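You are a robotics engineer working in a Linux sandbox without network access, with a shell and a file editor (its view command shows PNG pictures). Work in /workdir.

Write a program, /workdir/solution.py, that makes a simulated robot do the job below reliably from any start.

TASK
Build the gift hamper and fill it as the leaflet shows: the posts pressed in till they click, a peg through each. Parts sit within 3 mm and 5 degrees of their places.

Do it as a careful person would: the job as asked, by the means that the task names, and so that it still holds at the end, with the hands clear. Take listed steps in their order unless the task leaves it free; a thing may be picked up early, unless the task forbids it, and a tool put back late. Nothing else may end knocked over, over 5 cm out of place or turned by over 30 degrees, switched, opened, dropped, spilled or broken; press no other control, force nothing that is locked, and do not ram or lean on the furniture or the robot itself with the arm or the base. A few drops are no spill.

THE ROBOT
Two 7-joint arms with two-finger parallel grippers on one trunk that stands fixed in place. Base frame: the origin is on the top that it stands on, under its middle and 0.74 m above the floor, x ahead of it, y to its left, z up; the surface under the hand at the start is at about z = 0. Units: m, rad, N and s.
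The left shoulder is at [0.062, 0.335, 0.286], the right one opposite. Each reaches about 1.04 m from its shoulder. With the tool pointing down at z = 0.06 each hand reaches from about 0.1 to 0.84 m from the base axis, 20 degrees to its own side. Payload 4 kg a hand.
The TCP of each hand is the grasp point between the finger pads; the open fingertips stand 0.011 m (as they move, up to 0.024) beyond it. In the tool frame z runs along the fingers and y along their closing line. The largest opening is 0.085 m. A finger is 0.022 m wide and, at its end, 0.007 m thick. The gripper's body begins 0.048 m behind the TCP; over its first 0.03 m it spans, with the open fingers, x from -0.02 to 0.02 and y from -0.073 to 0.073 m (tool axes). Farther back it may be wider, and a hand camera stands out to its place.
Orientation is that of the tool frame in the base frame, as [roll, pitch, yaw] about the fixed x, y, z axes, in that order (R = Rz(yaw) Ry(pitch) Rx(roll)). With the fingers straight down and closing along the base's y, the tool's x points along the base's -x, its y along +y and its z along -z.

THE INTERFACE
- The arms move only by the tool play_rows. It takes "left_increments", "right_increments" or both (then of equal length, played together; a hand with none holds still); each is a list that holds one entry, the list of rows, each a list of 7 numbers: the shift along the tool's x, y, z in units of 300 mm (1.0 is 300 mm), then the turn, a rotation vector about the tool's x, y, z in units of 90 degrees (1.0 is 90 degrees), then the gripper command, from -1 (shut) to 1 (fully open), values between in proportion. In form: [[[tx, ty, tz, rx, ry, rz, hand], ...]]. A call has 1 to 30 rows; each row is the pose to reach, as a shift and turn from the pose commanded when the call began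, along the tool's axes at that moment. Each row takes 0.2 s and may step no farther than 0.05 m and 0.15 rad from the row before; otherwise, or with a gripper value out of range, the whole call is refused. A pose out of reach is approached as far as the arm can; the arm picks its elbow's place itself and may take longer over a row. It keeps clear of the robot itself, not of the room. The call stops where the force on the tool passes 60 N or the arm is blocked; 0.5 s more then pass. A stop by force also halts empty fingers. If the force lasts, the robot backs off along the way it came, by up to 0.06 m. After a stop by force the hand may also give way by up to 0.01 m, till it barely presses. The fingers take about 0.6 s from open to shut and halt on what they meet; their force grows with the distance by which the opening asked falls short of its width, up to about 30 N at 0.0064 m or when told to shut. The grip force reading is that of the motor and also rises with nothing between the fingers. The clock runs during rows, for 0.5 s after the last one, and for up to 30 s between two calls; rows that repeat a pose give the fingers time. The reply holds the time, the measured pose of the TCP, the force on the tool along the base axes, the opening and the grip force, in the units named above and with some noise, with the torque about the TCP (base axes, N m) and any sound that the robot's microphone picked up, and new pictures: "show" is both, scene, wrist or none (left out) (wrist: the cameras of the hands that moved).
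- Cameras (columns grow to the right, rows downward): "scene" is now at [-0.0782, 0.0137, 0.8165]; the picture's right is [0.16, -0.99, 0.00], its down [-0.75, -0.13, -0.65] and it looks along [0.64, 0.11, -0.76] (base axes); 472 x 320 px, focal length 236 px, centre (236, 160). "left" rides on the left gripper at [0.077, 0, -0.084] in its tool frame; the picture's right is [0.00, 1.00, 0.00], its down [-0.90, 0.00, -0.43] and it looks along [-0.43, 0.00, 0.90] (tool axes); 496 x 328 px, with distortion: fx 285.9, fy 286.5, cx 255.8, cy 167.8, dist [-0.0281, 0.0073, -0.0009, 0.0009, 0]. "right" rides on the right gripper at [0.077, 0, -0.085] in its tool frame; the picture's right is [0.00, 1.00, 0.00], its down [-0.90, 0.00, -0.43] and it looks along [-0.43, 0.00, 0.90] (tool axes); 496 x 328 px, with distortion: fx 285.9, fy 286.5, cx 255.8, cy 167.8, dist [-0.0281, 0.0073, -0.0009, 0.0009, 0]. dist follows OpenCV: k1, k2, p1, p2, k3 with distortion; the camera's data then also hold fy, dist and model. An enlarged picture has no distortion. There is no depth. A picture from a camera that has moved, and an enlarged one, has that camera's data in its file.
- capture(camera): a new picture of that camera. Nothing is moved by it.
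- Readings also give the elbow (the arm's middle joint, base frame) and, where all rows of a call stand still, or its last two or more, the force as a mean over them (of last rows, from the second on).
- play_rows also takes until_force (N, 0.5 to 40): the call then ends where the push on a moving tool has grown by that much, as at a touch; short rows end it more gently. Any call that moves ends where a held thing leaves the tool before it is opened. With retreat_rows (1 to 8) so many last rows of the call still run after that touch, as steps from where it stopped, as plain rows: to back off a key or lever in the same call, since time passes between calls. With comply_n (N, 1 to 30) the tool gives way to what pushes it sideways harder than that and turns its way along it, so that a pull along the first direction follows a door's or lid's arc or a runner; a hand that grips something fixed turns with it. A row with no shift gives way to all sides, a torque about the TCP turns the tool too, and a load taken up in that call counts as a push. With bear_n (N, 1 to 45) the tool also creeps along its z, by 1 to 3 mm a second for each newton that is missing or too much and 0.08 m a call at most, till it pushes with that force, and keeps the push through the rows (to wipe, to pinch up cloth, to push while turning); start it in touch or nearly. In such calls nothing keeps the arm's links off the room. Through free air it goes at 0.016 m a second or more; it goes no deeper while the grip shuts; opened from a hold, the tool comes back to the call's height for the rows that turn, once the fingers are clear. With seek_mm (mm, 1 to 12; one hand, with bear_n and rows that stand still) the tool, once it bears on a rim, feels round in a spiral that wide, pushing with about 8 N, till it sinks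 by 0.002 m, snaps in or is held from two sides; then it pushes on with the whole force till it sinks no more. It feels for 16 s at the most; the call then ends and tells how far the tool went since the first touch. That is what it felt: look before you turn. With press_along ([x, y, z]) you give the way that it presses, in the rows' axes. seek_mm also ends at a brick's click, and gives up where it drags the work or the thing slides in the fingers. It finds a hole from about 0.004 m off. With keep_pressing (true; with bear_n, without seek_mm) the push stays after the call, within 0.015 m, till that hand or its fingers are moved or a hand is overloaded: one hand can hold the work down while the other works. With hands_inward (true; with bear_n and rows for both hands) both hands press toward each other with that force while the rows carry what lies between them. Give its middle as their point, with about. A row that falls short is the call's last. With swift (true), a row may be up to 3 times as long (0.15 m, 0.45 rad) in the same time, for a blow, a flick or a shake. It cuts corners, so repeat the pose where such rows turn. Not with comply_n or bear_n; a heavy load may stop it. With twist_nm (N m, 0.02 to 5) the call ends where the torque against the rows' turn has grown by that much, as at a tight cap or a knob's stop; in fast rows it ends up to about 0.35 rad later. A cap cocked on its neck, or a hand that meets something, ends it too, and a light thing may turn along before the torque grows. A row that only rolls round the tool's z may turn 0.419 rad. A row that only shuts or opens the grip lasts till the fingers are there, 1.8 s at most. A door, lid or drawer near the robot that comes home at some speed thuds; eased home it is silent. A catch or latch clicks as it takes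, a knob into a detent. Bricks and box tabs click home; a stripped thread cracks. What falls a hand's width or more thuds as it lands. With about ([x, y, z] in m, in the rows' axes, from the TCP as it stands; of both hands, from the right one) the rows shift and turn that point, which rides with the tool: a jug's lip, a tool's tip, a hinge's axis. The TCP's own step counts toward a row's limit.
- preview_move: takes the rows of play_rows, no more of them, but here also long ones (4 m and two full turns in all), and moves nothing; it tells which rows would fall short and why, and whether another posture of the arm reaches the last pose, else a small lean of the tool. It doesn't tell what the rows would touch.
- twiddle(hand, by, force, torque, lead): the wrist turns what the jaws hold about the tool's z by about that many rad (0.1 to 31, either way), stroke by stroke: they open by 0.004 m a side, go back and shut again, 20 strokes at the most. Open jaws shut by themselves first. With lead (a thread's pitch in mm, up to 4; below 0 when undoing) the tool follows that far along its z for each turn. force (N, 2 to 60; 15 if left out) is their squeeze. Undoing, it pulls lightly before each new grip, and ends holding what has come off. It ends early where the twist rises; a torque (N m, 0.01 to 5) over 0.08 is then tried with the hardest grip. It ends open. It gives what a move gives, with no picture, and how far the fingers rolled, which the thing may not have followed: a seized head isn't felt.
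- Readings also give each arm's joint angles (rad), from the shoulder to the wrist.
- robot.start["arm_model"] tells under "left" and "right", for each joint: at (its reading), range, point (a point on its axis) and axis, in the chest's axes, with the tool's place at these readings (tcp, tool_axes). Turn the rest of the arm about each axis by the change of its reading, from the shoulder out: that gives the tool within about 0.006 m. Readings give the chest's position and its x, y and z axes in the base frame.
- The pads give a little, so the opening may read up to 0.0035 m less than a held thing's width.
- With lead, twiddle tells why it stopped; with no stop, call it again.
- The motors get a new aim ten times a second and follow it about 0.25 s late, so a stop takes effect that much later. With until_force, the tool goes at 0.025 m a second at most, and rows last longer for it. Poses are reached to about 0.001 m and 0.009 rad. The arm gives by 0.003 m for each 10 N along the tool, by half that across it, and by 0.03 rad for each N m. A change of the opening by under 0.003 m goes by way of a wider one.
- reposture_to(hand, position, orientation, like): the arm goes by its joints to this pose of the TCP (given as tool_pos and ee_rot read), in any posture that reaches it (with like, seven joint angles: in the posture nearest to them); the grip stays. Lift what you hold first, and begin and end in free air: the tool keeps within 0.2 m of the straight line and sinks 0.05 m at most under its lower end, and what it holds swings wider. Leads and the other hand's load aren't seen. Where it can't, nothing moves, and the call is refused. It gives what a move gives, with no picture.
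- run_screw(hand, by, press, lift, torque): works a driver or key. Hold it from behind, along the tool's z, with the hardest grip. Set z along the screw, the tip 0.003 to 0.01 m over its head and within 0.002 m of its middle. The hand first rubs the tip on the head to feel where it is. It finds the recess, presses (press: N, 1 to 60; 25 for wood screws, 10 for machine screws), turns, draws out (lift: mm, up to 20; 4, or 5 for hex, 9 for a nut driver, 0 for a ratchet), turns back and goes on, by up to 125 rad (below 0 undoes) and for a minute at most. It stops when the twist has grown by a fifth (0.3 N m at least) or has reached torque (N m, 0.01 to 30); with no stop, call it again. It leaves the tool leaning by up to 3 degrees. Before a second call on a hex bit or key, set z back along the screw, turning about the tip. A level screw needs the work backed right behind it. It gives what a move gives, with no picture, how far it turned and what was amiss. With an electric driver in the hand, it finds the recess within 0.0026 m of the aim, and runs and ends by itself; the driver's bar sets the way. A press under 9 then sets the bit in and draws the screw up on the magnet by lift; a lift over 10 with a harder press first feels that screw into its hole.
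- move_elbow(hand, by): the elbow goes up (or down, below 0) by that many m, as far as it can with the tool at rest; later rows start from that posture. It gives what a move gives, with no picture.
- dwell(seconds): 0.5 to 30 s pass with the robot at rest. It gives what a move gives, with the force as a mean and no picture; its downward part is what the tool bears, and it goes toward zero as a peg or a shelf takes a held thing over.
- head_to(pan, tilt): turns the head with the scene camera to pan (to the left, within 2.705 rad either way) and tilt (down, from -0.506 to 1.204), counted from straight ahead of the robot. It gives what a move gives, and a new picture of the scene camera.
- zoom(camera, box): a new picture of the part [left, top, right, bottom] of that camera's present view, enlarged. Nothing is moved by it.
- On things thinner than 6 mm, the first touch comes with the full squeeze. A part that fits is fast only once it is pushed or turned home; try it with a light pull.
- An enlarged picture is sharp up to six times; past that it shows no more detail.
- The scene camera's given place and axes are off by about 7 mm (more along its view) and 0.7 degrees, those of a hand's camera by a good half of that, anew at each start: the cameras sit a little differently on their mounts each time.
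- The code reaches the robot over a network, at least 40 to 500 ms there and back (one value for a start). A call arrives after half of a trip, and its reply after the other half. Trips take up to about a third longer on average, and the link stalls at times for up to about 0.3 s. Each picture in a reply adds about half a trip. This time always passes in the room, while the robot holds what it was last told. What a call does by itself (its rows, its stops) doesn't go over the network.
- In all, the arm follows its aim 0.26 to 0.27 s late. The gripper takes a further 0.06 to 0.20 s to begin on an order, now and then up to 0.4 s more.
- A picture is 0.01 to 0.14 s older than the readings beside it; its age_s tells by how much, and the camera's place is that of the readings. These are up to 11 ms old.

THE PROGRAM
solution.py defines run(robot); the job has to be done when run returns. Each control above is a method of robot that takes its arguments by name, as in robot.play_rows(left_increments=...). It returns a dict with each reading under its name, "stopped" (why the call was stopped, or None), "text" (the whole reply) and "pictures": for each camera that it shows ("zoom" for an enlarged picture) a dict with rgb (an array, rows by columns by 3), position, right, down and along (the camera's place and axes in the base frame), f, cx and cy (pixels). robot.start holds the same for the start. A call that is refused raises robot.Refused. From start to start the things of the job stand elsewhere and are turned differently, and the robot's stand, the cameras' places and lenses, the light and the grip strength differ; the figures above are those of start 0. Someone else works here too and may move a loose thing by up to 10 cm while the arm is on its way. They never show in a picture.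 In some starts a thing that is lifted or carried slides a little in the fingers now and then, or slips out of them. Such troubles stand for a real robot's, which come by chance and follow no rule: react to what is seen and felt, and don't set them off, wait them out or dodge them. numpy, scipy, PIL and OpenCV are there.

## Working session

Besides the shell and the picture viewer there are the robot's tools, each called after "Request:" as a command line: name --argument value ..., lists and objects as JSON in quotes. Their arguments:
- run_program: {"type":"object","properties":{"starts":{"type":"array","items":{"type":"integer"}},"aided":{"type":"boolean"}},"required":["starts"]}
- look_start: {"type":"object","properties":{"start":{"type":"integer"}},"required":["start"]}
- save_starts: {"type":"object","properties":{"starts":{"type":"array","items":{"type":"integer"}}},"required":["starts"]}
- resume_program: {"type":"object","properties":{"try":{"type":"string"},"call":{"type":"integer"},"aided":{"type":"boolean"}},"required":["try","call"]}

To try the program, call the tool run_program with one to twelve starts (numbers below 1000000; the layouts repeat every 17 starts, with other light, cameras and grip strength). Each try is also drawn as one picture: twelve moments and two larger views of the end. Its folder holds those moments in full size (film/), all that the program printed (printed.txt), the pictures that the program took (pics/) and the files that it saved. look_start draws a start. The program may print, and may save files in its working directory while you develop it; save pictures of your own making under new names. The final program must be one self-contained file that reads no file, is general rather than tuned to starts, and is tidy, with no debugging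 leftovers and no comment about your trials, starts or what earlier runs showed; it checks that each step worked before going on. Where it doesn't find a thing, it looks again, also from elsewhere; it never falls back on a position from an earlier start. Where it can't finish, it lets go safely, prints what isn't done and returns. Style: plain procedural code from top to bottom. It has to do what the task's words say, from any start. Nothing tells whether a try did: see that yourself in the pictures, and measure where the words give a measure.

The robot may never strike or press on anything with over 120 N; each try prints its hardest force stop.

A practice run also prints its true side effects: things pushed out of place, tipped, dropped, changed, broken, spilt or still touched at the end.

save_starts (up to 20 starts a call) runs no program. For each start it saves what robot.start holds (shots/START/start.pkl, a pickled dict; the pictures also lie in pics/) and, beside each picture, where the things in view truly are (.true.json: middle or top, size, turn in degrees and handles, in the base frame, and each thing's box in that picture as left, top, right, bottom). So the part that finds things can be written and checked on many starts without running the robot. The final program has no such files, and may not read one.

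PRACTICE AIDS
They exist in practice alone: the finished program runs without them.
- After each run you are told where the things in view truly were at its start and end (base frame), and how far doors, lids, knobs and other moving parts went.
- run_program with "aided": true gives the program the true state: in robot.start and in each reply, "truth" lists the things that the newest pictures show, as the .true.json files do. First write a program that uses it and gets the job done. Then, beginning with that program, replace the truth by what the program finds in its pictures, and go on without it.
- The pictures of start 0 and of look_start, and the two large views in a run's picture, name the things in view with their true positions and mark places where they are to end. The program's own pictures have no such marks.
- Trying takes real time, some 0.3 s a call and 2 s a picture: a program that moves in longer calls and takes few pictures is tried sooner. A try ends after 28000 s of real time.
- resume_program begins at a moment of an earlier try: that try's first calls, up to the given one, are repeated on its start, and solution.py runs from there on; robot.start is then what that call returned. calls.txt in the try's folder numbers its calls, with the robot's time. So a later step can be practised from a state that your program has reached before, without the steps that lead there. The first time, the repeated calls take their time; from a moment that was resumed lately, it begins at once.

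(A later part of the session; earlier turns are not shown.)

```bash
cd /workdir; cat src/80_handle* src/90_main*
```

```text
# ---------------------------------------------------------------- taking and putting down

def line_up(robot, hand, target, points, tolerance, way=UP):
    """Moves to the target till these points of the tool's frame are in their places, seen along the way."""
    for attempt in range(10):
        shift_to(robot, hand, between(tool(hand), target, 0.7 if attempt else 1))
        miss = norm(np.cross(apply(tool(hand), points) - apply(target, points), way), 1).max()
        if miss < tolerance * (1 + attempt / 6):
            break


def feel(robot, hand, shift, force, step=0.002):
    """Moves by the shift, gently, till it meets this force; tells whether it did."""
    rows = line(tool(hand), moved(tool(hand), shift), max(step, norm(shift) / 28))
    return bool(play(robot, hand, rows, until_force=force)["stopped"])


def seek(robot, hand, way, width=2):
    """Feels round on a rim till the held part sinks in."""
    along = (tool(hand)[:3, :3].T @ way).tolist()
    play(robot, hand, [tool(hand)] * 3, bear_n=8, press_along=along, seek_mm=width)


def grip(robot, part, plan):
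    """Comes up to the part, measuring it on the way, and shuts the fingers on it."""
    hand, kind = plan["hand"], part["kind"]
    part["pose"] = part["pose"] @ plan["turn"]
    aim = part["pose"] @ plan["aim"]
    out = -aim[:3, 2] if STATE[other_hand(hand)]["held"] else way_out(aim)
    tips = apply(aim, (0, 0, tip_length(plan["width"])))
    depth = min(0.03, ((apply(part["pose"], SHAPES[kind]["corners"]) - tips) @ out).max() + 0.011)
    set_opening(robot, hand, plan["opening"])
    travel(robot, hand, moved(aim, HOVER * out))
    sight(robot, hand, part, 0.004)
    shift_to(robot, hand, moved(part["pose"] @ plan["aim"], depth * out))
    sight(robot, hand, part, 0.0015)
    aim = part["pose"] @ plan["aim"]
    line_up(robot, hand, moved(aim, depth * out), [(0, 0, 0.02), (0.04, 0, 0.02)], 0.0007, out)
    if feel(robot, hand, (aim - tool(hand))[:3, 3] @ out * out, 5, 0.003):
        if (tool(hand) - aim)[:3, 3] @ out > 0.003:
            give_up_grip(robot, part, plan, out, f"the fingers met something before the {kind}")
        shift_to(robot, hand, moved(tool(hand), 0.0008 * out))
    set_opening(robot, hand, 0.0)
    if not -0.004 < reading(hand, "opening") - plan["width"] < 0.004 or reading(hand, "opening") < 0.002:
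        give_up_grip(robot, part, plan, out, f"the fingers did not close on the {kind}")
    in_hand = inverse(plan["pose"])
    in_hand[[0, 2], 3] += (inverse(tool(hand)) @ aim)[[0, 2], 3]
    STATE[hand].update({"held": part, "in hand": in_hand, "settled": in_hand, "planned": in_hand, "width": plan["width"]})


def give_up_grip(robot, part, plan, out, reason):
    """Opens the fingers and draws them back; the part may not lie as it seemed to."""
    set_opening(robot, plan["hand"], plan["opening"])
    shift_to(robot, plan["hand"], moved(part["pose"] @ plan["aim"], HOVER * out))
    lose(part, part["pose"])
    raise Setback(reason)


def take(robot, part, plan):
    """Grips the part, lifts it and measures it in the hand."""
    hand = plan["hand"]
    if "meeting" in plan:
        take(robot, part, plan["pick"])
        return hand_over(robot, part, plan)
    grip(robot, part, plan)
    low, top = raised(tool(hand), 0.02), lifted(hand, tool(hand), tool(hand)[2, 3] + HOVER)
    follow(robot, hand, line(tool(hand), low, 0.007) + line(low, top, 0.015) + [top])
    sight_load(robot, hand)


def hand_over(robot, part, plan):
    """Holds the part out in the air for the other hand, which takes it over by its plan."""
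    giver = plan["pick"]["hand"]
    travel(robot, giver, holding_at(giver, plan["meeting"]))
    sight_load(robot, giver)
    part["pose"] = load_pose(giver)
    grip(robot, part, plan)
    STATE[giver]["held"], STATE["working"] = None, giver
    set_opening(robot, giver, STATE[giver]["width"] + SPARE)
    shift_to(robot, giver, tool(giver) @ pose((0, 0, -HOVER)))
    sight_load(robot, plan["hand"])


def let_go(robot, hand):
    """Opens the fingers a little and draws the hand up and away."""
    part = STATE[hand]["held"]
    part["pose"], STATE[hand]["held"] = load_pose(hand), None
    set_opening(robot, hand, STATE[hand]["width"] + RELEASE)
    low, top = raised(tool(hand), 0.02), lifted(hand, tool(hand), tool(hand)[2, 3] + HOVER)
    follow(robot, hand, line(tool(hand), low, 0.01) + line(low, top, 0.02))


def set_down(robot, hand, spot):
    """Puts the held part down on the table."""
    part = STATE[hand]["held"]
    travel(robot, hand, raised(holding_at(hand, spot), 0.04))
    try:
        sight_load(robot, hand)
        height = 0.011
    except Setback:
        height = 0.04
    shift_to(robot, hand, raised(holding_at(hand, spot), height))
    feel(robot, hand, -(height + 0.004) * UP, 3, 0.0015)
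    let_go(robot, hand)
    part["pose"] = moved(spot, (part["pose"] - spot)[:3, 3] * (1, 1, 0))


def put_aside(robot, hand):
    """Sets the held part down on a free spot, or where it came from: upright, if the hand's hold allows that."""
    part, others = STATE[hand]["held"], scenery()
    kind, grasp = part["kind"], {"pose": inverse(STATE[hand]["in hand"]), "width": STATE[hand]["width"]}
    for rest, (margin, limit) in itertools.product(RESTS, ((0.03, 1.5), (0.008, 5))):
        turns = [turn for turn in turns_of(kind) if from_above(rest @ turn @ grasp["pose"])]
        spots = free_spots(kind, load_pose(hand), others, rest, margin) if turns else []
        if underside(kind, part["pose"]) < 0.001 and part["pose"][2, :3] @ rest[2, :3] > 0.999:
            spots.append(part["pose"])
        for spot, turn in itertools.product(spots, turns):
            if put_cost(hand, kind, [raised(spot @ turn, 0.002)], grasp, others) < limit:
                return set_down(robot, hand, spot @ turn)
    raise Setback(f"there is no room to put the {kind} down")


# ---------------------------------------------------------------- seating

def goals_of(job):
    """The poses through which the part is led at the end, in the base frame."""
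    seat, way = raised(seat_of(job), job["drop"]), hamper()[:3, :3] @ job["along"]
    return [seat] if job["along"][2] else [moved(seat, -way * part * job["way"]) for part in (1, 0.5, 0)]


def aim_at_seat(robot, hand, job, views):
    """Brings the held part just before its seat; returns the seat's pose."""
    kind, way = job["kind"], hamper()[:3, :3] @ job["along"]
    before = pose(-way * (job["way"] + (0.007 if "divider" in kind else 0.0015)))
    for move, height in ((travel, 0.035), (shift_to, 0.003)):
        if np.any(np.array(apart(STATE[hand]["in hand"], STATE[hand]["planned"])) > (0.004, 0.06)):
            grasp = {"pose": inverse(STATE[hand]["in hand"]), "width": STATE[hand]["width"]}
            if put_cost(hand, kind, [raised(goal, 0.001) for goal in goals_of(job)], grasp, scenery()) == np.inf:
                raise Setback(f"the {kind} has slid too far in the fingers")
        move(robot, hand, raised(holding_at(hand, before @ seat_of(job)), height))
        views = views + [sight_load(robot, hand)]
    sight_hamper(views, 0.001)
    seat = sight_seat(views, job)
    points = apply(STATE[hand]["in hand"], SHAPES[kind]["corners"])
    tolerance = 0.0007 if "jar" in kind or "bar" in kind or kind == "peg" else 0.0004
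    line_up(robot, hand, holding_at(hand, before @ seat), points, tolerance, way)
    return seat


def way_left(hand, job, seat):
    """How far the held part still is from where it is to be let go."""
    return (seat - load_pose(hand))[:3, 3] @ hamper()[:3, :3] @ job["along"] - job["drop"]


def enter(robot, hand, job, seat, may_seek):
    """Pushes the held part a little way past the rim; tells whether it went in."""
    way, rim = hamper()[:3, :3] @ job["along"], job["way"] - job["drop"]
    feel(robot, hand, way * (way_left(hand, job, seat) - rim + 0.0035), 3, 0.001)
    early = way_left(hand, job, seat) - rim
    if early > -0.0015 and may_seek:
        seek(robot, hand, way)
    if way_left(hand, job, seat) - rim < min(early, 0) - 0.0015 or early < -0.0015:
        return True
    if 0.001 < early < 0.012:  # met so soon, the part has slid down in the fingers
        STATE[hand]["settled"] = inverse(tool(hand)) @ moved(load_pose(hand), early * way)
    return False


def square_up(robot, hand, job, seat):
    """Presses a divider on the rim beside its grooves, which levels it in the fingers and tells its height."""
    shift_to(robot, hand, moved(tool(hand), 0.008 * seat[:3, 1]))
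    if not feel(robot, hand, -0.014 * UP, 7, 0.0007):
        raise Setback("the divider did not meet the rim")
    place = load_pose(hand)
    on_rim = flat(*place[:2, 3], seat[2, 3] + job["way"], yaw_of(place))
    STATE[hand]["in hand"] = STATE[hand]["settled"] = inverse(tool(hand)) @ on_rim
    shift_to(robot, hand, raised(tool(hand), 0.002))


def thread(robot, hand, job, seat):
    """Tries a divider on its grooves, too lightly to swing it in the fingers, till both its ends go in freely."""
    square_up(robot, hand, job, seat)
    points = apply(STATE[hand]["in hand"], SHAPES[job["kind"]]["corners"])
    for x, y, yaw in ((0, 0, 0), (0, 0, 0), (-0.5, 0, 0), (0.5, 0, 0), (0, -0.5, 0), (0, 0.5, 0), (0, 0, -7), (0, 0, 7)):
        line_up(robot, hand, holding_at(hand, seat @ flat(x * MM, y * MM, job["way"] + 0.001, yaw / 1000)), points, 0.0003)
        feel(robot, hand, (job["way"] - way_left(hand, job, seat) - 0.003) * UP, 1.5, 0.0003)
        if way_left(hand, job, seat) < job["way"] - 0.002:
            return True
    return False


def push_home(robot, hand, job, seat):
    """Pushes the held part on till it is in its seat or is stopped."""
    kind, way = job["kind"], hamper()[:3, :3] @ job["along"]
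    beyond = 0 if job["drop"] or kind == "peg" else 0.0015
    for attempt in range(4 if kind in ("peg", "rail", "post") else 1):
        if attempt % 2:
            seek(robot, hand, way)
        feel(robot, hand, way * (way_left(hand, job, seat) + beyond), 3.5 if "divider" in kind else 6)
        if way_left(hand, job, seat) < (0.004 if kind == "post" else 0.0015):
            break


def seat_part(robot, hand, job, views):
    """Brings the held part into its seat and lets go; tells whether it was felt to get all the way."""
    kind, way = job["kind"], hamper()[:3, :3] @ job["along"]
    for attempt in range(5):
        seat = aim_at_seat(robot, hand, job, views)
        start, may_seek = tool(hand), attempt > 1 or kind == "post"
        if thread(robot, hand, job, seat) if "divider" in kind else enter(robot, hand, job, seat, may_seek):
            push_home(robot, hand, job, seat)
            # Drawn back, a divider that has caught in its grooves would lift the tray.
            if way_left(hand, job, seat) < (0.006 if kind == "post" else 0.01) or "divider" in kind:
                break
        elif attempt > 2 and job["way"] < 0.01:
            break  # a tray or the lid is safe on the rim, and can be taken from there afresh
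        shift_to(robot, hand, moved(tool(hand), way * ((start - tool(hand))[:3, 3] @ way - 0.008)))
    else:
        raise Setback(f"the {kind} did not go in")
    if kind == "post" and not STATE["clicked"]:
        feel(robot, hand, way * 0.01, 28, 0.001)
    home = way_left(hand, job, seat) < 0.0015
    let_go(robot, hand)
    return home


def press_on(robot, point, yaws, force, travel_most, drag=None):
    """Presses down on a point with the shut fingertips, by so far at most, and drags it if asked to;
    returns the height that they got to."""
    options = [(effort(hand, raised(target, 0.008), 0.0, scenery()) + 3 * lean, hand, target)
               for hand in HANDS for yaw in yaws for lean in (0, 0.15, 0.3)
               for target in [pointing_down(point, yaw, lean) @ pose((0, 0, -tip_length(0.0)))]]
    cost, hand, target = min(options, key=lambda option: option[0])
    if cost == np.inf:
        raise Setback("no hand can press there")
    set_opening(robot, hand, 0.0)
    travel(robot, hand, raised(target, 0.03))
    line_up(robot, hand, raised(target, 0.008), [(0, 0, 0.02)], 0.0008)
    feel(robot, hand, -0.008 * UP - travel_most * UP, force, 0.001)
    reached = point[2] + (tool(hand) - target)[2, 3]
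    if drag is not None:
        feel(robot, hand, drag, 8, 0.0005)
    shift_to(robot, hand, raised(tool(hand), point[2] + 0.03 - reached))
    return reached


def press_down(robot, part, job):
    """Presses a divider or the rail down, toward the end that is higher; tells whether it was felt to be home."""
    seat, slope = seat_of(job), part["pose"][2, 0]
    point = SHAPES[part["kind"]]["corners"].max(0) * UP + (np.clip(slope * 0.8, -0.035, 0.035), 0, 0)
    above = max(0, (apply(part["pose"], point) - apply(seat, point))[2])
    part["pose"] = raised(seat, above)
    reached = press_on(robot, apply(part["pose"], point), yaw_of(seat) + np.array([0, np.pi]), 10, above + 0.002)
    above = max(0, reached - apply(seat, point)[2])
    part["pose"] = raised(seat, above)
    return above < 0.0015


def centre_bar(robot, part, job):
    """Slides a bar to the middle of its compartment, with the fingertips on its top."""
    seat = seat_of(job)
    top, drag = apply(seat, SHAPES[part["kind"]]["face"] * UP), (seat - part["pose"])[:3, 3] * (1, 1, 0)
    part["pose"] = moved(seat, -drag)
    press_on(robot, top - drag, yaw_of(seat) + np.array([0, np.pi]), 3, 0.002, drag)


def centre_peg(robot, part, job):
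    """Grips a peg that is in its hole once more, and slides it to the middle."""
    seat, way = seat_of(job), hamper()[:3, 0]
    plan = best_plan("peg", part["pose"], [part["pose"], seat], scenery(part), turns=[np.eye(4)])
    if plan is None:
        raise Setback("the peg cannot be gripped again")
    grip(robot, part, plan)
    feel(robot, plan["hand"], way * ((seat - load_pose(plan["hand"]))[:3, 3] @ way), 15, 0.001)
    let_go(robot, plan["hand"])


def click_home(robot, part, job):
    """Presses on the post's top, unless it has clicked already."""
    if not STATE["clicked"]:
        reached = press_on(robot, apply(part["pose"], POST_TOP), yaw_of(hamper()) + np.arange(4) * np.pi / 2, 35, 0.016)
        if not STATE["clicked"] and reached > apply(seat_of(job), POST_TOP)[2] + 0.001:
            raise Setback("the post did not click home")


# ---------------------------------------------------------------- the job

TRIES = 6


def loose(kind):
    return [part for part in STATE["parts"] if part["kind"] == kind and not part["built"] and part["pose"] is not None]


def choose(robot, job):
    """A part for the step and the plan to take it by. If that helps, it is first set down elsewhere on the table;
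    if it lies so that no hand can set it upright, it goes from hand to hand."""
    kind, goals = job["kind"], goals_of(job)
    sways = (0, 0.04, -0.04, 0.08, -0.08, 0.12, -0.12, 0.16, -0.16) if "divider" in kind else (0,)
    for attempt in range(3):
        parts = [part for part in loose(kind) if not lies_flat(kind, part["pose"])] or loose(kind)
        if not parts:
            raise Setback(f"no {kind} was found")
        plans = [(part, best_plan(kind, part["pose"], goals, scenery(part), sways)) for part in parts]
        part, plan = min(plans, key=lambda option: option[1]["cost"] if option[1] else 99 + option[0]["pose"][0, 3])
        if plan and (plan["cost"] < 2 or "divider" in kind or attempt):
            return part, plan
        picks = all_picks(kind, part["pose"], scenery(part))
        spot, pick = best_detour(kind, part["pose"], picks, goals, scenery(part), plan["cost"] - 1 if plan else 20)
        if pick:
            take(robot, part, pick)
            set_down(robot, pick["hand"], spot)
            continue
        plan = plan or best_exchange(kind, picks, goals, scenery(part))
        if plan is None:
            break
        if plan.get("direct", True):
            return part, plan
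        take(robot, part, plan)
        put_aside(robot, plan["hand"])
    raise Setback(f"no way was found to bring the {kind} to its place")


def in_place(part, job):
    return miss_of(part, job) < (0.0018 if job["kind"] == "peg" else 0.0022)


def part_way_in(part, job):
    """Whether the part is in its place, or has entered it and needs only to be pushed on."""
    kind, offsets = job["kind"], offsets_of(part, job)
    if "bar" in kind:
        return norm(offsets, 1).max() < 0.009
    return in_place(part, job) or (
        any(word in kind for word in ("divider", "post", "rail", "peg"))
        and norm(np.cross(offsets, job["along"]), 1).max() < 0.004
        and np.abs(offsets @ job["along"]).max() < job["way"] - 0.001)


def fetch_and_seat(robot, job):
    """Brings a part into the step's seat; returns it, and whether it was felt to get all the way."""
    part, plan = choose(robot, job)
    views = [overview(robot, plan["hand"], goals_of(job)[0] @ plan["pose"])]
    sight_hamper(views, 0.003)
    take(robot, part, plan)
    return part, seat_part(robot, plan["hand"], job, views)


def do_step(robot, job):
    """Seats the step's part, and checks that it sits in its place."""
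    kind, STATE["clicked"] = job["kind"], False
    there = [part for part in loose(kind) if part_way_in(part, job) and not part.pop("stuck", False)]
    part, home = (there[0], in_place(there[0], job)) if there else fetch_and_seat(robot, job)
    for attempt in range(4):
        if not home and ("divider" in kind or kind == "rail"):
            home = press_down(robot, part, job)
        elif attempt and kind == "peg":
            centre_peg(robot, part, job)
        elif attempt and "bar" in kind:
            centre_bar(robot, part, job)
        elif attempt:
            break
        views = sight_seated(robot, part, job)
        if not part_way_in(part, job):
            break
        if kind == "post":
            click_home(robot, part, job)
        # A divider's height is felt better than it is seen.
        home = kind == "post" or in_place(part, job) or home and "divider" in kind and miss_of(part, job) < 0.006
        if home:
            return add_to_hamper(part, job, views)
    part["stuck"] = kind != "peg"
    raise Setback(f"the {kind} does not sit in its place")


def recover(robot, attempt):
    """Empties the hands and looks the table over again, each time from other places."""
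    for hand in HANDS:
        if STATE[hand]["held"]:
            put_aside(robot, hand)
    survey(robot, LOOKOUTS[attempt % 2])


def begin(robot):
    """Finds the parts and takes the plinth as the hamper's base."""
    read_arms(robot.start)
    take_reply(robot.start)
    read_cameras(robot.start)
    STATE["parts"] = [new_part(kind) for kind in ["plinth", "rack"] + [job["kind"] for job in STEPS]]
    first_survey(robot)
    if missing_parts():
        survey(robot, LOOKOUTS[1])
    plinth = STATE["parts"][0]
    if plinth["pose"] is None:
        raise Setback("the plinth was not found")
    if plinth["pose"][:2, 0] @ (-1, 1) < 0:
        plinth["pose"] = plinth["pose"] @ flat(0, 0, 0, np.pi)
    plinth.update(built=True, seat=np.eye(4), play=np.eye(4))
    draw_hamper()


def persist(robot, job):
    """Tries a step till it has worked; tells whether it has."""
    for attempt in range(TRIES):
        try:
            if attempt:
                recover(robot, attempt - 1)
            do_step(robot, job)
            return True
        except (Setback, robot.Refused) as setback:
            print(f"Setback with the {job['kind']}: {setback}.")
    return False


def withdraw(robot):
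    """Puts down what the hands still hold, and takes them away from the work."""
    for hand in HANDS:
        try:
            if STATE[hand]["held"]:
                put_aside(robot, hand)
            if STATE["working"] == hand:
                travel(robot, hand, PARKED[hand])
        except (Setback, robot.Refused) as setback:
            print(f"The {hand} hand could not withdraw: {setback}.")


def run(robot):
    STATE["working"] = None
    to_do = list(STEPS)
    try:
        begin(robot)
        while to_do and persist(robot, to_do[0]):
            to_do.pop(0)
    except (Setback, robot.Refused) as setback:
        print(f"The work could not begin: {setback}.")
    withdraw(robot)
    print("Not done: " + ", ".join(job["kind"] for job in to_do) + "." if to_do else "The hamper is built and filled.")
```

```bash
cd /workdir; cat src/40_vision* src/50_finding*
```

```text
# ---------------------------------------------------------------- pictures

def camera_of(picture):
    axes = np.transpose([picture["right"], picture["down"], picture["along"]])
    return pose(picture["position"], Rotation.from_matrix(axes).as_rotvec())


def read_cameras(start):
    STATE["scene"] = {"given mount": np.eye(4), "mount": np.eye(4)}
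    for hand in HANDS:
        picture = start["pictures"][hand]
        STATE[hand]["given mount"] = STATE[hand]["mount"] = inverse(tool(hand)) @ camera_of(picture)
        STATE[hand]["whole view"] = as_view(hand, picture)


def as_view(camera, picture):
    """A picture with the tool's pose as it was taken."""
    return {"camera": camera, "image": np.asarray(picture["rgb"], np.float32), "f": picture["f"],
            "middle": np.array([picture["cx"], picture["cy"]]) - 0.5, "blockers": [], "clear": None,
            "tool": camera_of(picture) @ inverse(STATE[camera]["given mount"])}


def blockers(hand, place):
    """The fingers and what they hold, which hide a part of the hand's picture."""
    found = [(place, finger_boxes(reading(hand, "opening")) + [[-1 * MM], [1 * MM]])]
    if STATE[hand]["held"]:
        found.append((place @ STATE[hand]["in hand"], SHAPES[STATE[hand]["held"]["kind"]]["boxes"]))
    elif STATE[other_hand(hand)]["held"]:
        found.append(bodies(other_hand(hand), tool(other_hand(hand)))[0])
    return found


def look(robot, hand, *things):
    """A picture of the hand's camera, enlarged as far as it still shows these things, if any are named."""
    whole = {**STATE[hand]["whole view"], "tool": tool(hand)}
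    size = np.array(whole["image"].shape[1::-1])
    low, high = np.zeros(2), size
    if things:
        places = pixels(whole, np.concatenate([apply(place, SHAPES[kind]["corners"]) for kind, place in things]))
        low, high = np.clip(places.min(0) - 35, 0, size), np.clip(places.max(0) + 35, 0, size)
        span = size * np.clip(((high - low) / size).max(), 0.35, 1)
        low = np.clip((low + high - span) / 2, 0, size - span)
        high = low + span
    view = as_view(hand, robot.zoom(camera=hand, box=[int(v) for v in (*low, *high)])["pictures"]["zoom"])
    view["blockers"] = blockers(hand, view["tool"])
    STATE[hand]["tool"] = view["tool"]
    return view


def eye(view):
    return view["tool"] @ STATE[view["camera"]]["mount"]


def pixels(view, points):
    seen = apply(inverse(eye(view)), points)
    return view["f"] * seen[..., :2] / np.maximum(seen[..., 2:], 1e-3) + view["middle"]


def in_picture(view, places, border=3):
    return ((places > border) & (places < np.array(view["image"].shape[1::-1]) - 1 - border)).all(-1)


def colours_at(image, places):
    places = places.astype(np.float32)
    return cv2.remap(image, places[..., 0], places[..., 1], cv2.INTER_LINEAR, borderMode=cv2.BORDER_REPLICATE)


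def finger_boxes(opening):
    """The fingers and their links, in the tool's frame."""
    tip, gap = tip_length(opening) / MM, opening / 2 / MM
    boxes = []
    for side in (-1, 1):
        for width, inner, outer, near, far in ((22, 0, 7.2, 0, 38), (22, 7, 14, 6.5, 38), (30, -3, 30, 38, 58),
                                               (40, -8, 42, 58, 80)):
            boxes.append(block(width, outer - inner, tip - far, tip - near, 0, side * (gap + (inner + outer) / 2)))
    return np.array(boxes) * MM


def hidden(points, source, place, boxes):
    """Which points lie behind these boxes, which stand at this pose, as seen from the source."""
    back = inverse(place)
    start = apply(back, points)
    way = apply(back, source) - start
    way = 1 / np.where(np.abs(way) < 1e-9, 1e-9, way)
    ends = (boxes[None] - start[:, None, None]) * way[:, None, None]
    enter, leave = ends.min(2).max(2), ends.max(2).min(2)
    return ((enter < leave) & (leave > 0) & (enter < 1)).any(1)


def unexplained(view, known):
    """The pixels that show neither the hand, nor its load, nor one of these things."""
    mask = np.ones(view["image"].shape[:2], np.uint8)
    for place, boxes in view["blockers"] + [(place, SHAPES[kind]["boxes"]) for kind, place in known if kind != "stand"]:
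        for box in boxes:
            cv2.fillConvexPoly(mask, cv2.convexHull(pixels(view, apply(place, corners(*box))).astype(np.int32)), 0)
    return mask.astype(np.float32)


def covered(view, points, others):
    """Which points the picture does not show: they are outside it, or behind the fingers or other things."""
    source, middle = eye(view)[:3, 3], points.mean(0)
    way, size = (source - middle) / norm(source - middle), norm(points - middle, 1).max()
    lost = ~in_picture(view, pixels(view, points), 5)
    for place, boxes in view["blockers"] + [(place, SHAPES[kind]["boxes"]) for kind, place in others]:
        if norm(np.cross(place[:3, 3] - middle, way)) < size + norm(np.abs(boxes).max((0, 1))) and not lost.all():
            lost[~lost] = hidden(points[~lost], source, place, boxes)
    return lost


# ---------------------------------------------------------------- fitting a shape's edges to pictures

def edge_samples(kind, place, view, others):
    """The part's visible edge points in the picture, their normals there, and how they shift across
    the edge (px) when the part moves along and about its own axes."""
    model = SHAPES[kind]
    lifted = apply(place, model["points"] + 0.45 * MM * model["outward"])
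    pieces = [(piece, place @ at) for piece, at in model.get("pieces", [(kind, np.eye(4))])]
    keep = np.flatnonzero(~covered(view, lifted, pieces + others) | (kind in ("pads", "stand")))
    into = inverse(eye(view)) @ place
    points = model["points"][keep]
    seen, ways = apply(into, points), model["tangents"][keep] @ into[:3, :3].T
    flat_seen = seen[:, :2] / seen[:, 2:]
    along = ways[:, :2] - flat_seen * ways[:, 2:]
    long_enough = norm(along, 1) > 0.25
    normals = np.c_[-along[:, 1], along[:, 0]] / np.maximum(norm(along, 1), 1e-6)[:, None]
    pull = np.c_[normals, -(normals * flat_seen).sum(1)] * view["f"] / seen[:, 2:]
    own = pull @ into[:3, :3]
    samples = {"index": keep, "at": view["f"] * flat_seen + view["middle"], "normal": normals,
               "part": np.c_[own, np.cross(points, own)], "scale": view["f"] / seen[:, 2]}
    return {key: value[long_enough] for key, value in samples.items()}


def edge_profiles(view, samples, reach):
    """The picture's slope across each edge point, in half pixels from -reach to reach."""
    across = np.arange(-2 * reach - 4, 2 * reach + 5) / 2
    places = samples["at"][:, None] + across[None, :, None] * samples["normal"][:, None]
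    along = samples["normal"][:, None, ::-1] * (1, -1)
    strip = sum(colours_at(view["image"], places + step * along) for step in (-2, -1, 0, 1, 2)) / 5
    slope = (strip[:, 6:-2] - strip[:, 2:-6] + 0.5 * (strip[:, 7:-1] - strip[:, 1:-7])
             + strip[:, 5:-3] - strip[:, 3:-5]) / 4.5
    grey = slope.mean(2, keepdims=True)
    steep = np.sqrt((grey[..., 0] ** 2) + 2 * ((slope - grey) ** 2).sum(2))
    if view["clear"] is not None:  # an edge whose crest is masked goes with its flanks
        crest, uphill = np.indices(steep.shape)[1], np.sign(np.gradient(steep, axis=1)).astype(int)
        for _ in range(5):
            crest = np.clip(crest + np.take_along_axis(uphill, crest, 1), 0, steep.shape[1] - 1)
        steep *= np.take_along_axis(colours_at(view["clear"], places[:, 4:-4]), crest, 1)
    return steep, strip[:, 4:-4].mean(2)


def edge_strength(steep, brightness):
    return steep ** 2 / (steep ** 2 + (1.5 + 0.025 * brightness) ** 2)


def nearest_edges(view, samples, reach):
    """The offset (px) of the best edge near each point, and its strength from 0 to 1."""
    steep, brightness = edge_profiles(view, samples, reach + 1)
    offsets = (np.arange(1, steep.shape[1] - 1) - (steep.shape[1] - 1) / 2) / 2
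    before, here, after = steep[:, :-2], steep[:, 1:-1], steep[:, 2:]
    merit = ((here > before) & (here >= after)) * here * np.exp(-2 * (offsets / reach) ** 2)
    best = np.arange(len(steep)), merit.argmax(1)
    bend = np.minimum(before[best] + after[best] - 2 * here[best], -1e-6)
    offset = offsets[best[1]] + np.clip(0.25 * (before[best] - after[best]) / bend, -0.25, 0.25)
    return offset, edge_strength(here[best], brightness[:, 1:-1][best]) * (merit[best] > 0)


def search(kind, place, view, spread, others):
    """The pose within about this spread (along and about the part's axes) that lays most edges on edges."""
    samples = edge_samples(kind, place, view, others)
    if len(samples["at"]) < 8:
        return place
    samples = {key: value[::len(value) // 300 + 1] for key, value in samples.items()}
    shift = samples["part"] @ spread
    reach = int(np.clip(2.5 * np.percentile(norm(shift, 1), 90), 4, 70))
    strength = edge_strength(*edge_profiles(view, samples, reach))
    strength = strength - 0.8 * cv2.blur(strength, (21, 1))
    chance = np.random.default_rng(0)
    trials, rows = chance.normal(size=(2500, 6)), np.arange(len(shift))
    for width in (0.3, 0.15, 0.07, 0.03):
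        blur = max(1.0, 2 * 0.7 * width * np.median(norm(shift, 1)))
        smooth = cv2.GaussianBlur(cv2.dilate(strength, np.ones((1, 2 * int(blur / 2) + 1))), (0, 1), blur)
        columns = np.clip(np.rint(2 * (trials @ shift.T + reach)).astype(int), 0, 4 * reach)
        merit = smooth[rows, columns].mean(1) - 0.002 * (trials ** 2).sum(1)
        best = trials[np.argsort(-merit)[:25]]
        trials = np.r_[best, np.repeat(best, 40, 0) + width * chance.normal(size=(1000, 6))]
    return place @ pose(*np.split(spread @ best[0], 2))


def edge_weights(offset, strength, width):
    return strength ** 2 / (1 + (offset / width) ** 2) ** 2


def refine(kind, place, views, spread, others, anchor):
    """Least squares on the nearest edges, held to the anchor pose by the spread.
    Returns the pose and the share of the visible edges that the pictures bear out."""
    support = 0.0
    for reach, width in ((3, 2.0), (3, 1.2), (2, 0.9), (2, 0.9)):
        off = inverse(place) @ anchor
        matrix, right = np.eye(6), np.linalg.solve(spread, np.r_[off[:3, 3], turn_of(off)])
        found = []
        for view in views:
            samples = edge_samples(kind, place, view, others)
            if len(samples["at"]):
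                offset, strength = nearest_edges(view, samples, reach)
                shift, weight = samples["part"] @ spread, 0.5 * edge_weights(offset, strength, width)
                matrix += shift.T @ (shift * weight[:, None])
                right += shift.T @ (offset * weight)
                found += list(strength * (np.abs(offset) < np.maximum(1.0, 0.4 * MM * samples["scale"])))
        place = place @ pose(*np.split(spread @ np.linalg.solve(matrix, right), 2))
        support = np.sum(found) / (len(found) + 5)
    return place, support


def fit(kind, place, views, spread, others=(), frame=None):
    """Fits the part to the views. The spread is along and about the axes of the frame; without one, along
    and about the base's axes at the part."""
    into = inverse(place) @ (pose(place[:3, 3]) if frame is None else frame)
    turn = into[:3, :3]
    spread = np.block([[turn, np.cross(into[:3, 3], turn.T).T], [np.zeros((3, 3)), turn]]) * np.maximum(spread, 1e-5)
    return refine(kind, search(kind, place, views[0], spread, list(others)), views, spread, list(others), place)


def level(shift, turn):
    """The spread of a part that lies flat."""
    return shift, shift, 0, 0, 0, turn


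def seat_camera(view):
    """Shifts the camera on its hand till the open fingers show where they should."""
    pads, support = fit("pads", view["tool"], [view], (0.005, 0.005, 0.005, 0, 0, 0.008), frame=view["tool"])
    if support > 0.6:
        STATE[view["camera"]]["mount"] = inverse(pads) @ eye(view)


def fit_mounts(parts, views):
    """Finds where the cameras truly sit on the hands, from views of the fingers and of parts that lie flat."""
    places = [place for _, place in parts] + [view["tool"] for view in views]
    sightings = []
    for count, view in enumerate(views):
        for number, (kind, place) in [*enumerate(parts), (len(parts) + count, ("pads", view["tool"]))]:
            others = parts[:number] + parts[number + 1:]
            if len(edge_samples(kind, place, view, others)["at"]) > 0.25 * len(SHAPES[kind]["points"]):
                spread = np.array((0.004, 0.004, 0.002, 0.006, 0.006, 0.02)) * (0.2 if kind == "pads" else 1)
                apparent, support = fit(kind, place, [view], spread, others)
                samples = edge_samples(kind, apparent, view, others)
                if support > 0.55:
                    offset, strength = nearest_edges(view, samples, 2)
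                    sightings.append((view, number, SHAPES[kind]["points"][samples["index"]], samples["normal"],
                                      samples["at"] + offset[:, None] * samples["normal"],
                                      edge_weights(offset, strength, 0.9) * (3 if kind == "pads" else 1)))
    spread = np.r_[np.tile(np.repeat((0.005, 0.008), 3), 2), np.tile(level(0.02, 0.1), len(parts)),
                   np.zeros(6 * len(views))] + 1e-7
    for step in range(12):
        matrix, right = np.eye(len(spread)), np.zeros(len(spread))
        for number, hand in enumerate(HANDS):
            off = inverse(STATE[hand]["mount"]) @ STATE[hand]["given mount"]
            right[6 * number:6 * number + 6] = np.r_[off[:3, 3], turn_of(off)] / spread[:6]
        for view, number, points, normals, found, weight in sightings:
            into = inverse(eye(view)) @ places[number]
            seen = apply(into, points)
            miss = ((found - pixels(view, apply(places[number], points))) * normals).sum(1)
            pull = np.c_[normals, -(normals * seen[:, :2]).sum(1) / seen[:, 2]] * view["f"] / seen[:, 2:]
            own = pull @ into[:3, :3]
            which = np.r_[6 * HANDS.index(view["camera"]) + np.arange(6), 12 + 6 * number + np.arange(6)]
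            shift = np.c_[-pull, -np.cross(seen, pull), own, np.cross(points, own)] * spread[which]
            if step > 2:
                weight = weight / (1 + (miss / 0.7) ** 2) / (1 + np.average(miss ** 2, weights=weight) / 0.64)
            matrix[np.ix_(which, which)] += shift.T @ (shift * weight[:, None])
            right[which] += shift.T @ (miss * weight)
        changes = [pose(c[:3], c[3:]) for c in (np.linalg.solve(matrix, right) * spread).reshape(-1, 6)]
        for hand, change in zip(HANDS, changes):
            STATE[hand]["mount"] = STATE[hand]["mount"] @ change
        places = [place @ change for place, change in zip(places, changes[2:])]
    return places[:len(parts)]


# ---------------------------------------------------------------- finding parts in a picture

# Colours as (log red/green, log blue/green, log brightness), less those of the mat.
TINTS = (("mat", 0, 0, -0.1), ("rosewood", 0.49, -0.03, -0.35), ("bamboo", 0.34, -0.2, 0.15),
         ("red", 1.05, 0.03, -0.25), ("red", 0.68, 0.08, 0.25), ("yellow", 0.36, -0.75, 0.2),
         ("brown", 0.72, -0.5, -0.55), ("green", -0.16, -0.27, -0.15), ("blue", -0.13, 0.39, -0.2),
         ("charcoal", 0.18, 0.18, -0.85), ("white", 0.22, 0.08, 0.6))
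BENCH = np.array([[0.33, -0.47], [0.88, 0.76]])  # the corners of the region that is searched
CELL = 2 * MM


def tints(image):
    logs = np.log(cv2.GaussianBlur(image, (0, 0), 0.7) + 6)
    return np.dstack([logs[..., 0] - logs[..., 1], logs[..., 2] - logs[..., 1], logs.mean(2)])


def read_mat(view):
    tint = tints(view["image"])
    STATE[view["camera"]]["mat"] = np.median(tint[(tint[..., 0] < -0.08) & (tint[..., 2] > 3.8)], 0)


def share(view, colour):
    """How surely each pixel has this colour."""
    if "shares" not in view:
        tint = tints(view["image"]) - STATE[view["camera"]]["mat"]
        far = np.array([(((tint - t[1:]) / (0.1, 0.1, 0.4)) ** 2).sum(2) for t in TINTS], np.float32)
        likely = np.exp(0.5 * (far.min(0) - far))
        view["shares"] = likely / likely.sum(0)
    return view["shares"][[t[0] == colour for t in TINTS]].sum(0)


def colour_match(kind, place, view, others):
    """The share of the part's visible surface that has its colour; labels and glare count for neither."""
    points = apply(place, SHAPES[kind]["skin"])
    places = pixels(view, points[~covered(view, points, others)])[None]
    if not places.size:
        return 0.0
    own, white = (colours_at(share(view, colour), places).sum() for colour in (SHAPES[kind]["colour"], "white"))
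    return (own + 0.1 * white) / (places.shape[1] - 0.8 * white + 1)


def plan_view(view, layers, height, middle, yaw, reach):
    """The layers as they would look from straight above, if all lay at this height; also the plan's pose."""
    frame = flat(*middle, height, yaw) @ flat(-reach, -reach)
    into = inverse(eye(view)) @ frame
    lens = np.array([[view["f"], 0, view["middle"][0]], [0, view["f"], view["middle"][1]], [0, 0, 1]])
    size = int(2 * reach / CELL)
    return cv2.warpPerspective(layers, lens @ (into[:3, [0, 1, 3]] * (CELL, CELL, 1)), (size, size),
                               flags=cv2.INTER_LINEAR | cv2.WARP_INVERSE_MAP), frame


def likely_places(kind, view, known, count):
    """The poses on the table where an oblong of the part's size and colour stands out best."""
    model, source, along = SHAPES[kind], eye(view)[:3, 3], eye(view)[:3, 2]
    middle, reach = (source - along * source[2] / min(along[2], -0.5))[:2], 0.85 * source[2]
    length, width = np.rint(np.ptp(model["corners"], axis=0)[:2] / CELL).astype(int) | 1
    clear = unexplained(view, known)
    grey = np.log(cv2.GaussianBlur(view["image"].mean(2), (0, 0), 0.7) + 6)
    own = share(view, model["colour"])
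    layers = np.dstack([clear, clear * own, clear * share(view, "white"), grey])
    found = []
    for yaw in np.arange(0, np.pi, max(0.07, 6 / length) if length != width else np.pi):
        plan, frame = plan_view(view, layers, model["face"], middle, yaw, reach)
        inner, outer = (cv2.boxFilter(plan, -1, (length + more, width + more), normalize=False) for more in (0, 6))
        merit = inner[..., 1] / (inner[..., 0] - 0.6 * inner[..., 2] + 0.1 * length * width)
        merit -= 0.6 * (outer - inner)[..., 1] / ((outer - inner)[..., 0] + 10)
        for axis, along, across in ((0, length, width), (1, width, length)):
            edge = np.minimum(1, 8 * np.abs(np.gradient(plan[..., 3], axis=axis))
                              + 3 * np.abs(np.gradient(plan[..., 1], axis=axis))) * (plan[..., 0] > 0.99)
            edge = cv2.blur(edge, (along, 1) if axis == 0 else (1, along))
            merit += 0.2 * (np.roll(edge, across // 2, axis) + np.roll(edge, -(across // 2), axis))
        merit *= inner[..., 0] > 0.6 * length * width
        for row, column in np.argwhere((merit > 0.55) & (merit == cv2.dilate(merit, np.ones((9, 9))))):
            spot = apply(frame, (column * CELL, row * CELL, 0))[:2]
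            if (spot > BENCH[0]).all() and (spot < BENCH[1]).all():
                found.append((merit[row, column], *spot, yaw))
    best = []
    for merit, x, y, yaw in sorted(found, reverse=True):
        if len(best) < count and all(np.hypot(x - b[0], y - b[1]) > 0.012 or abs(np.sin(yaw - b[2])) > 0.3 for b in best):
            best.append((x, y, yaw))
    return [flat(x, y, 0, yaw) for x, y, yaw in best]
```

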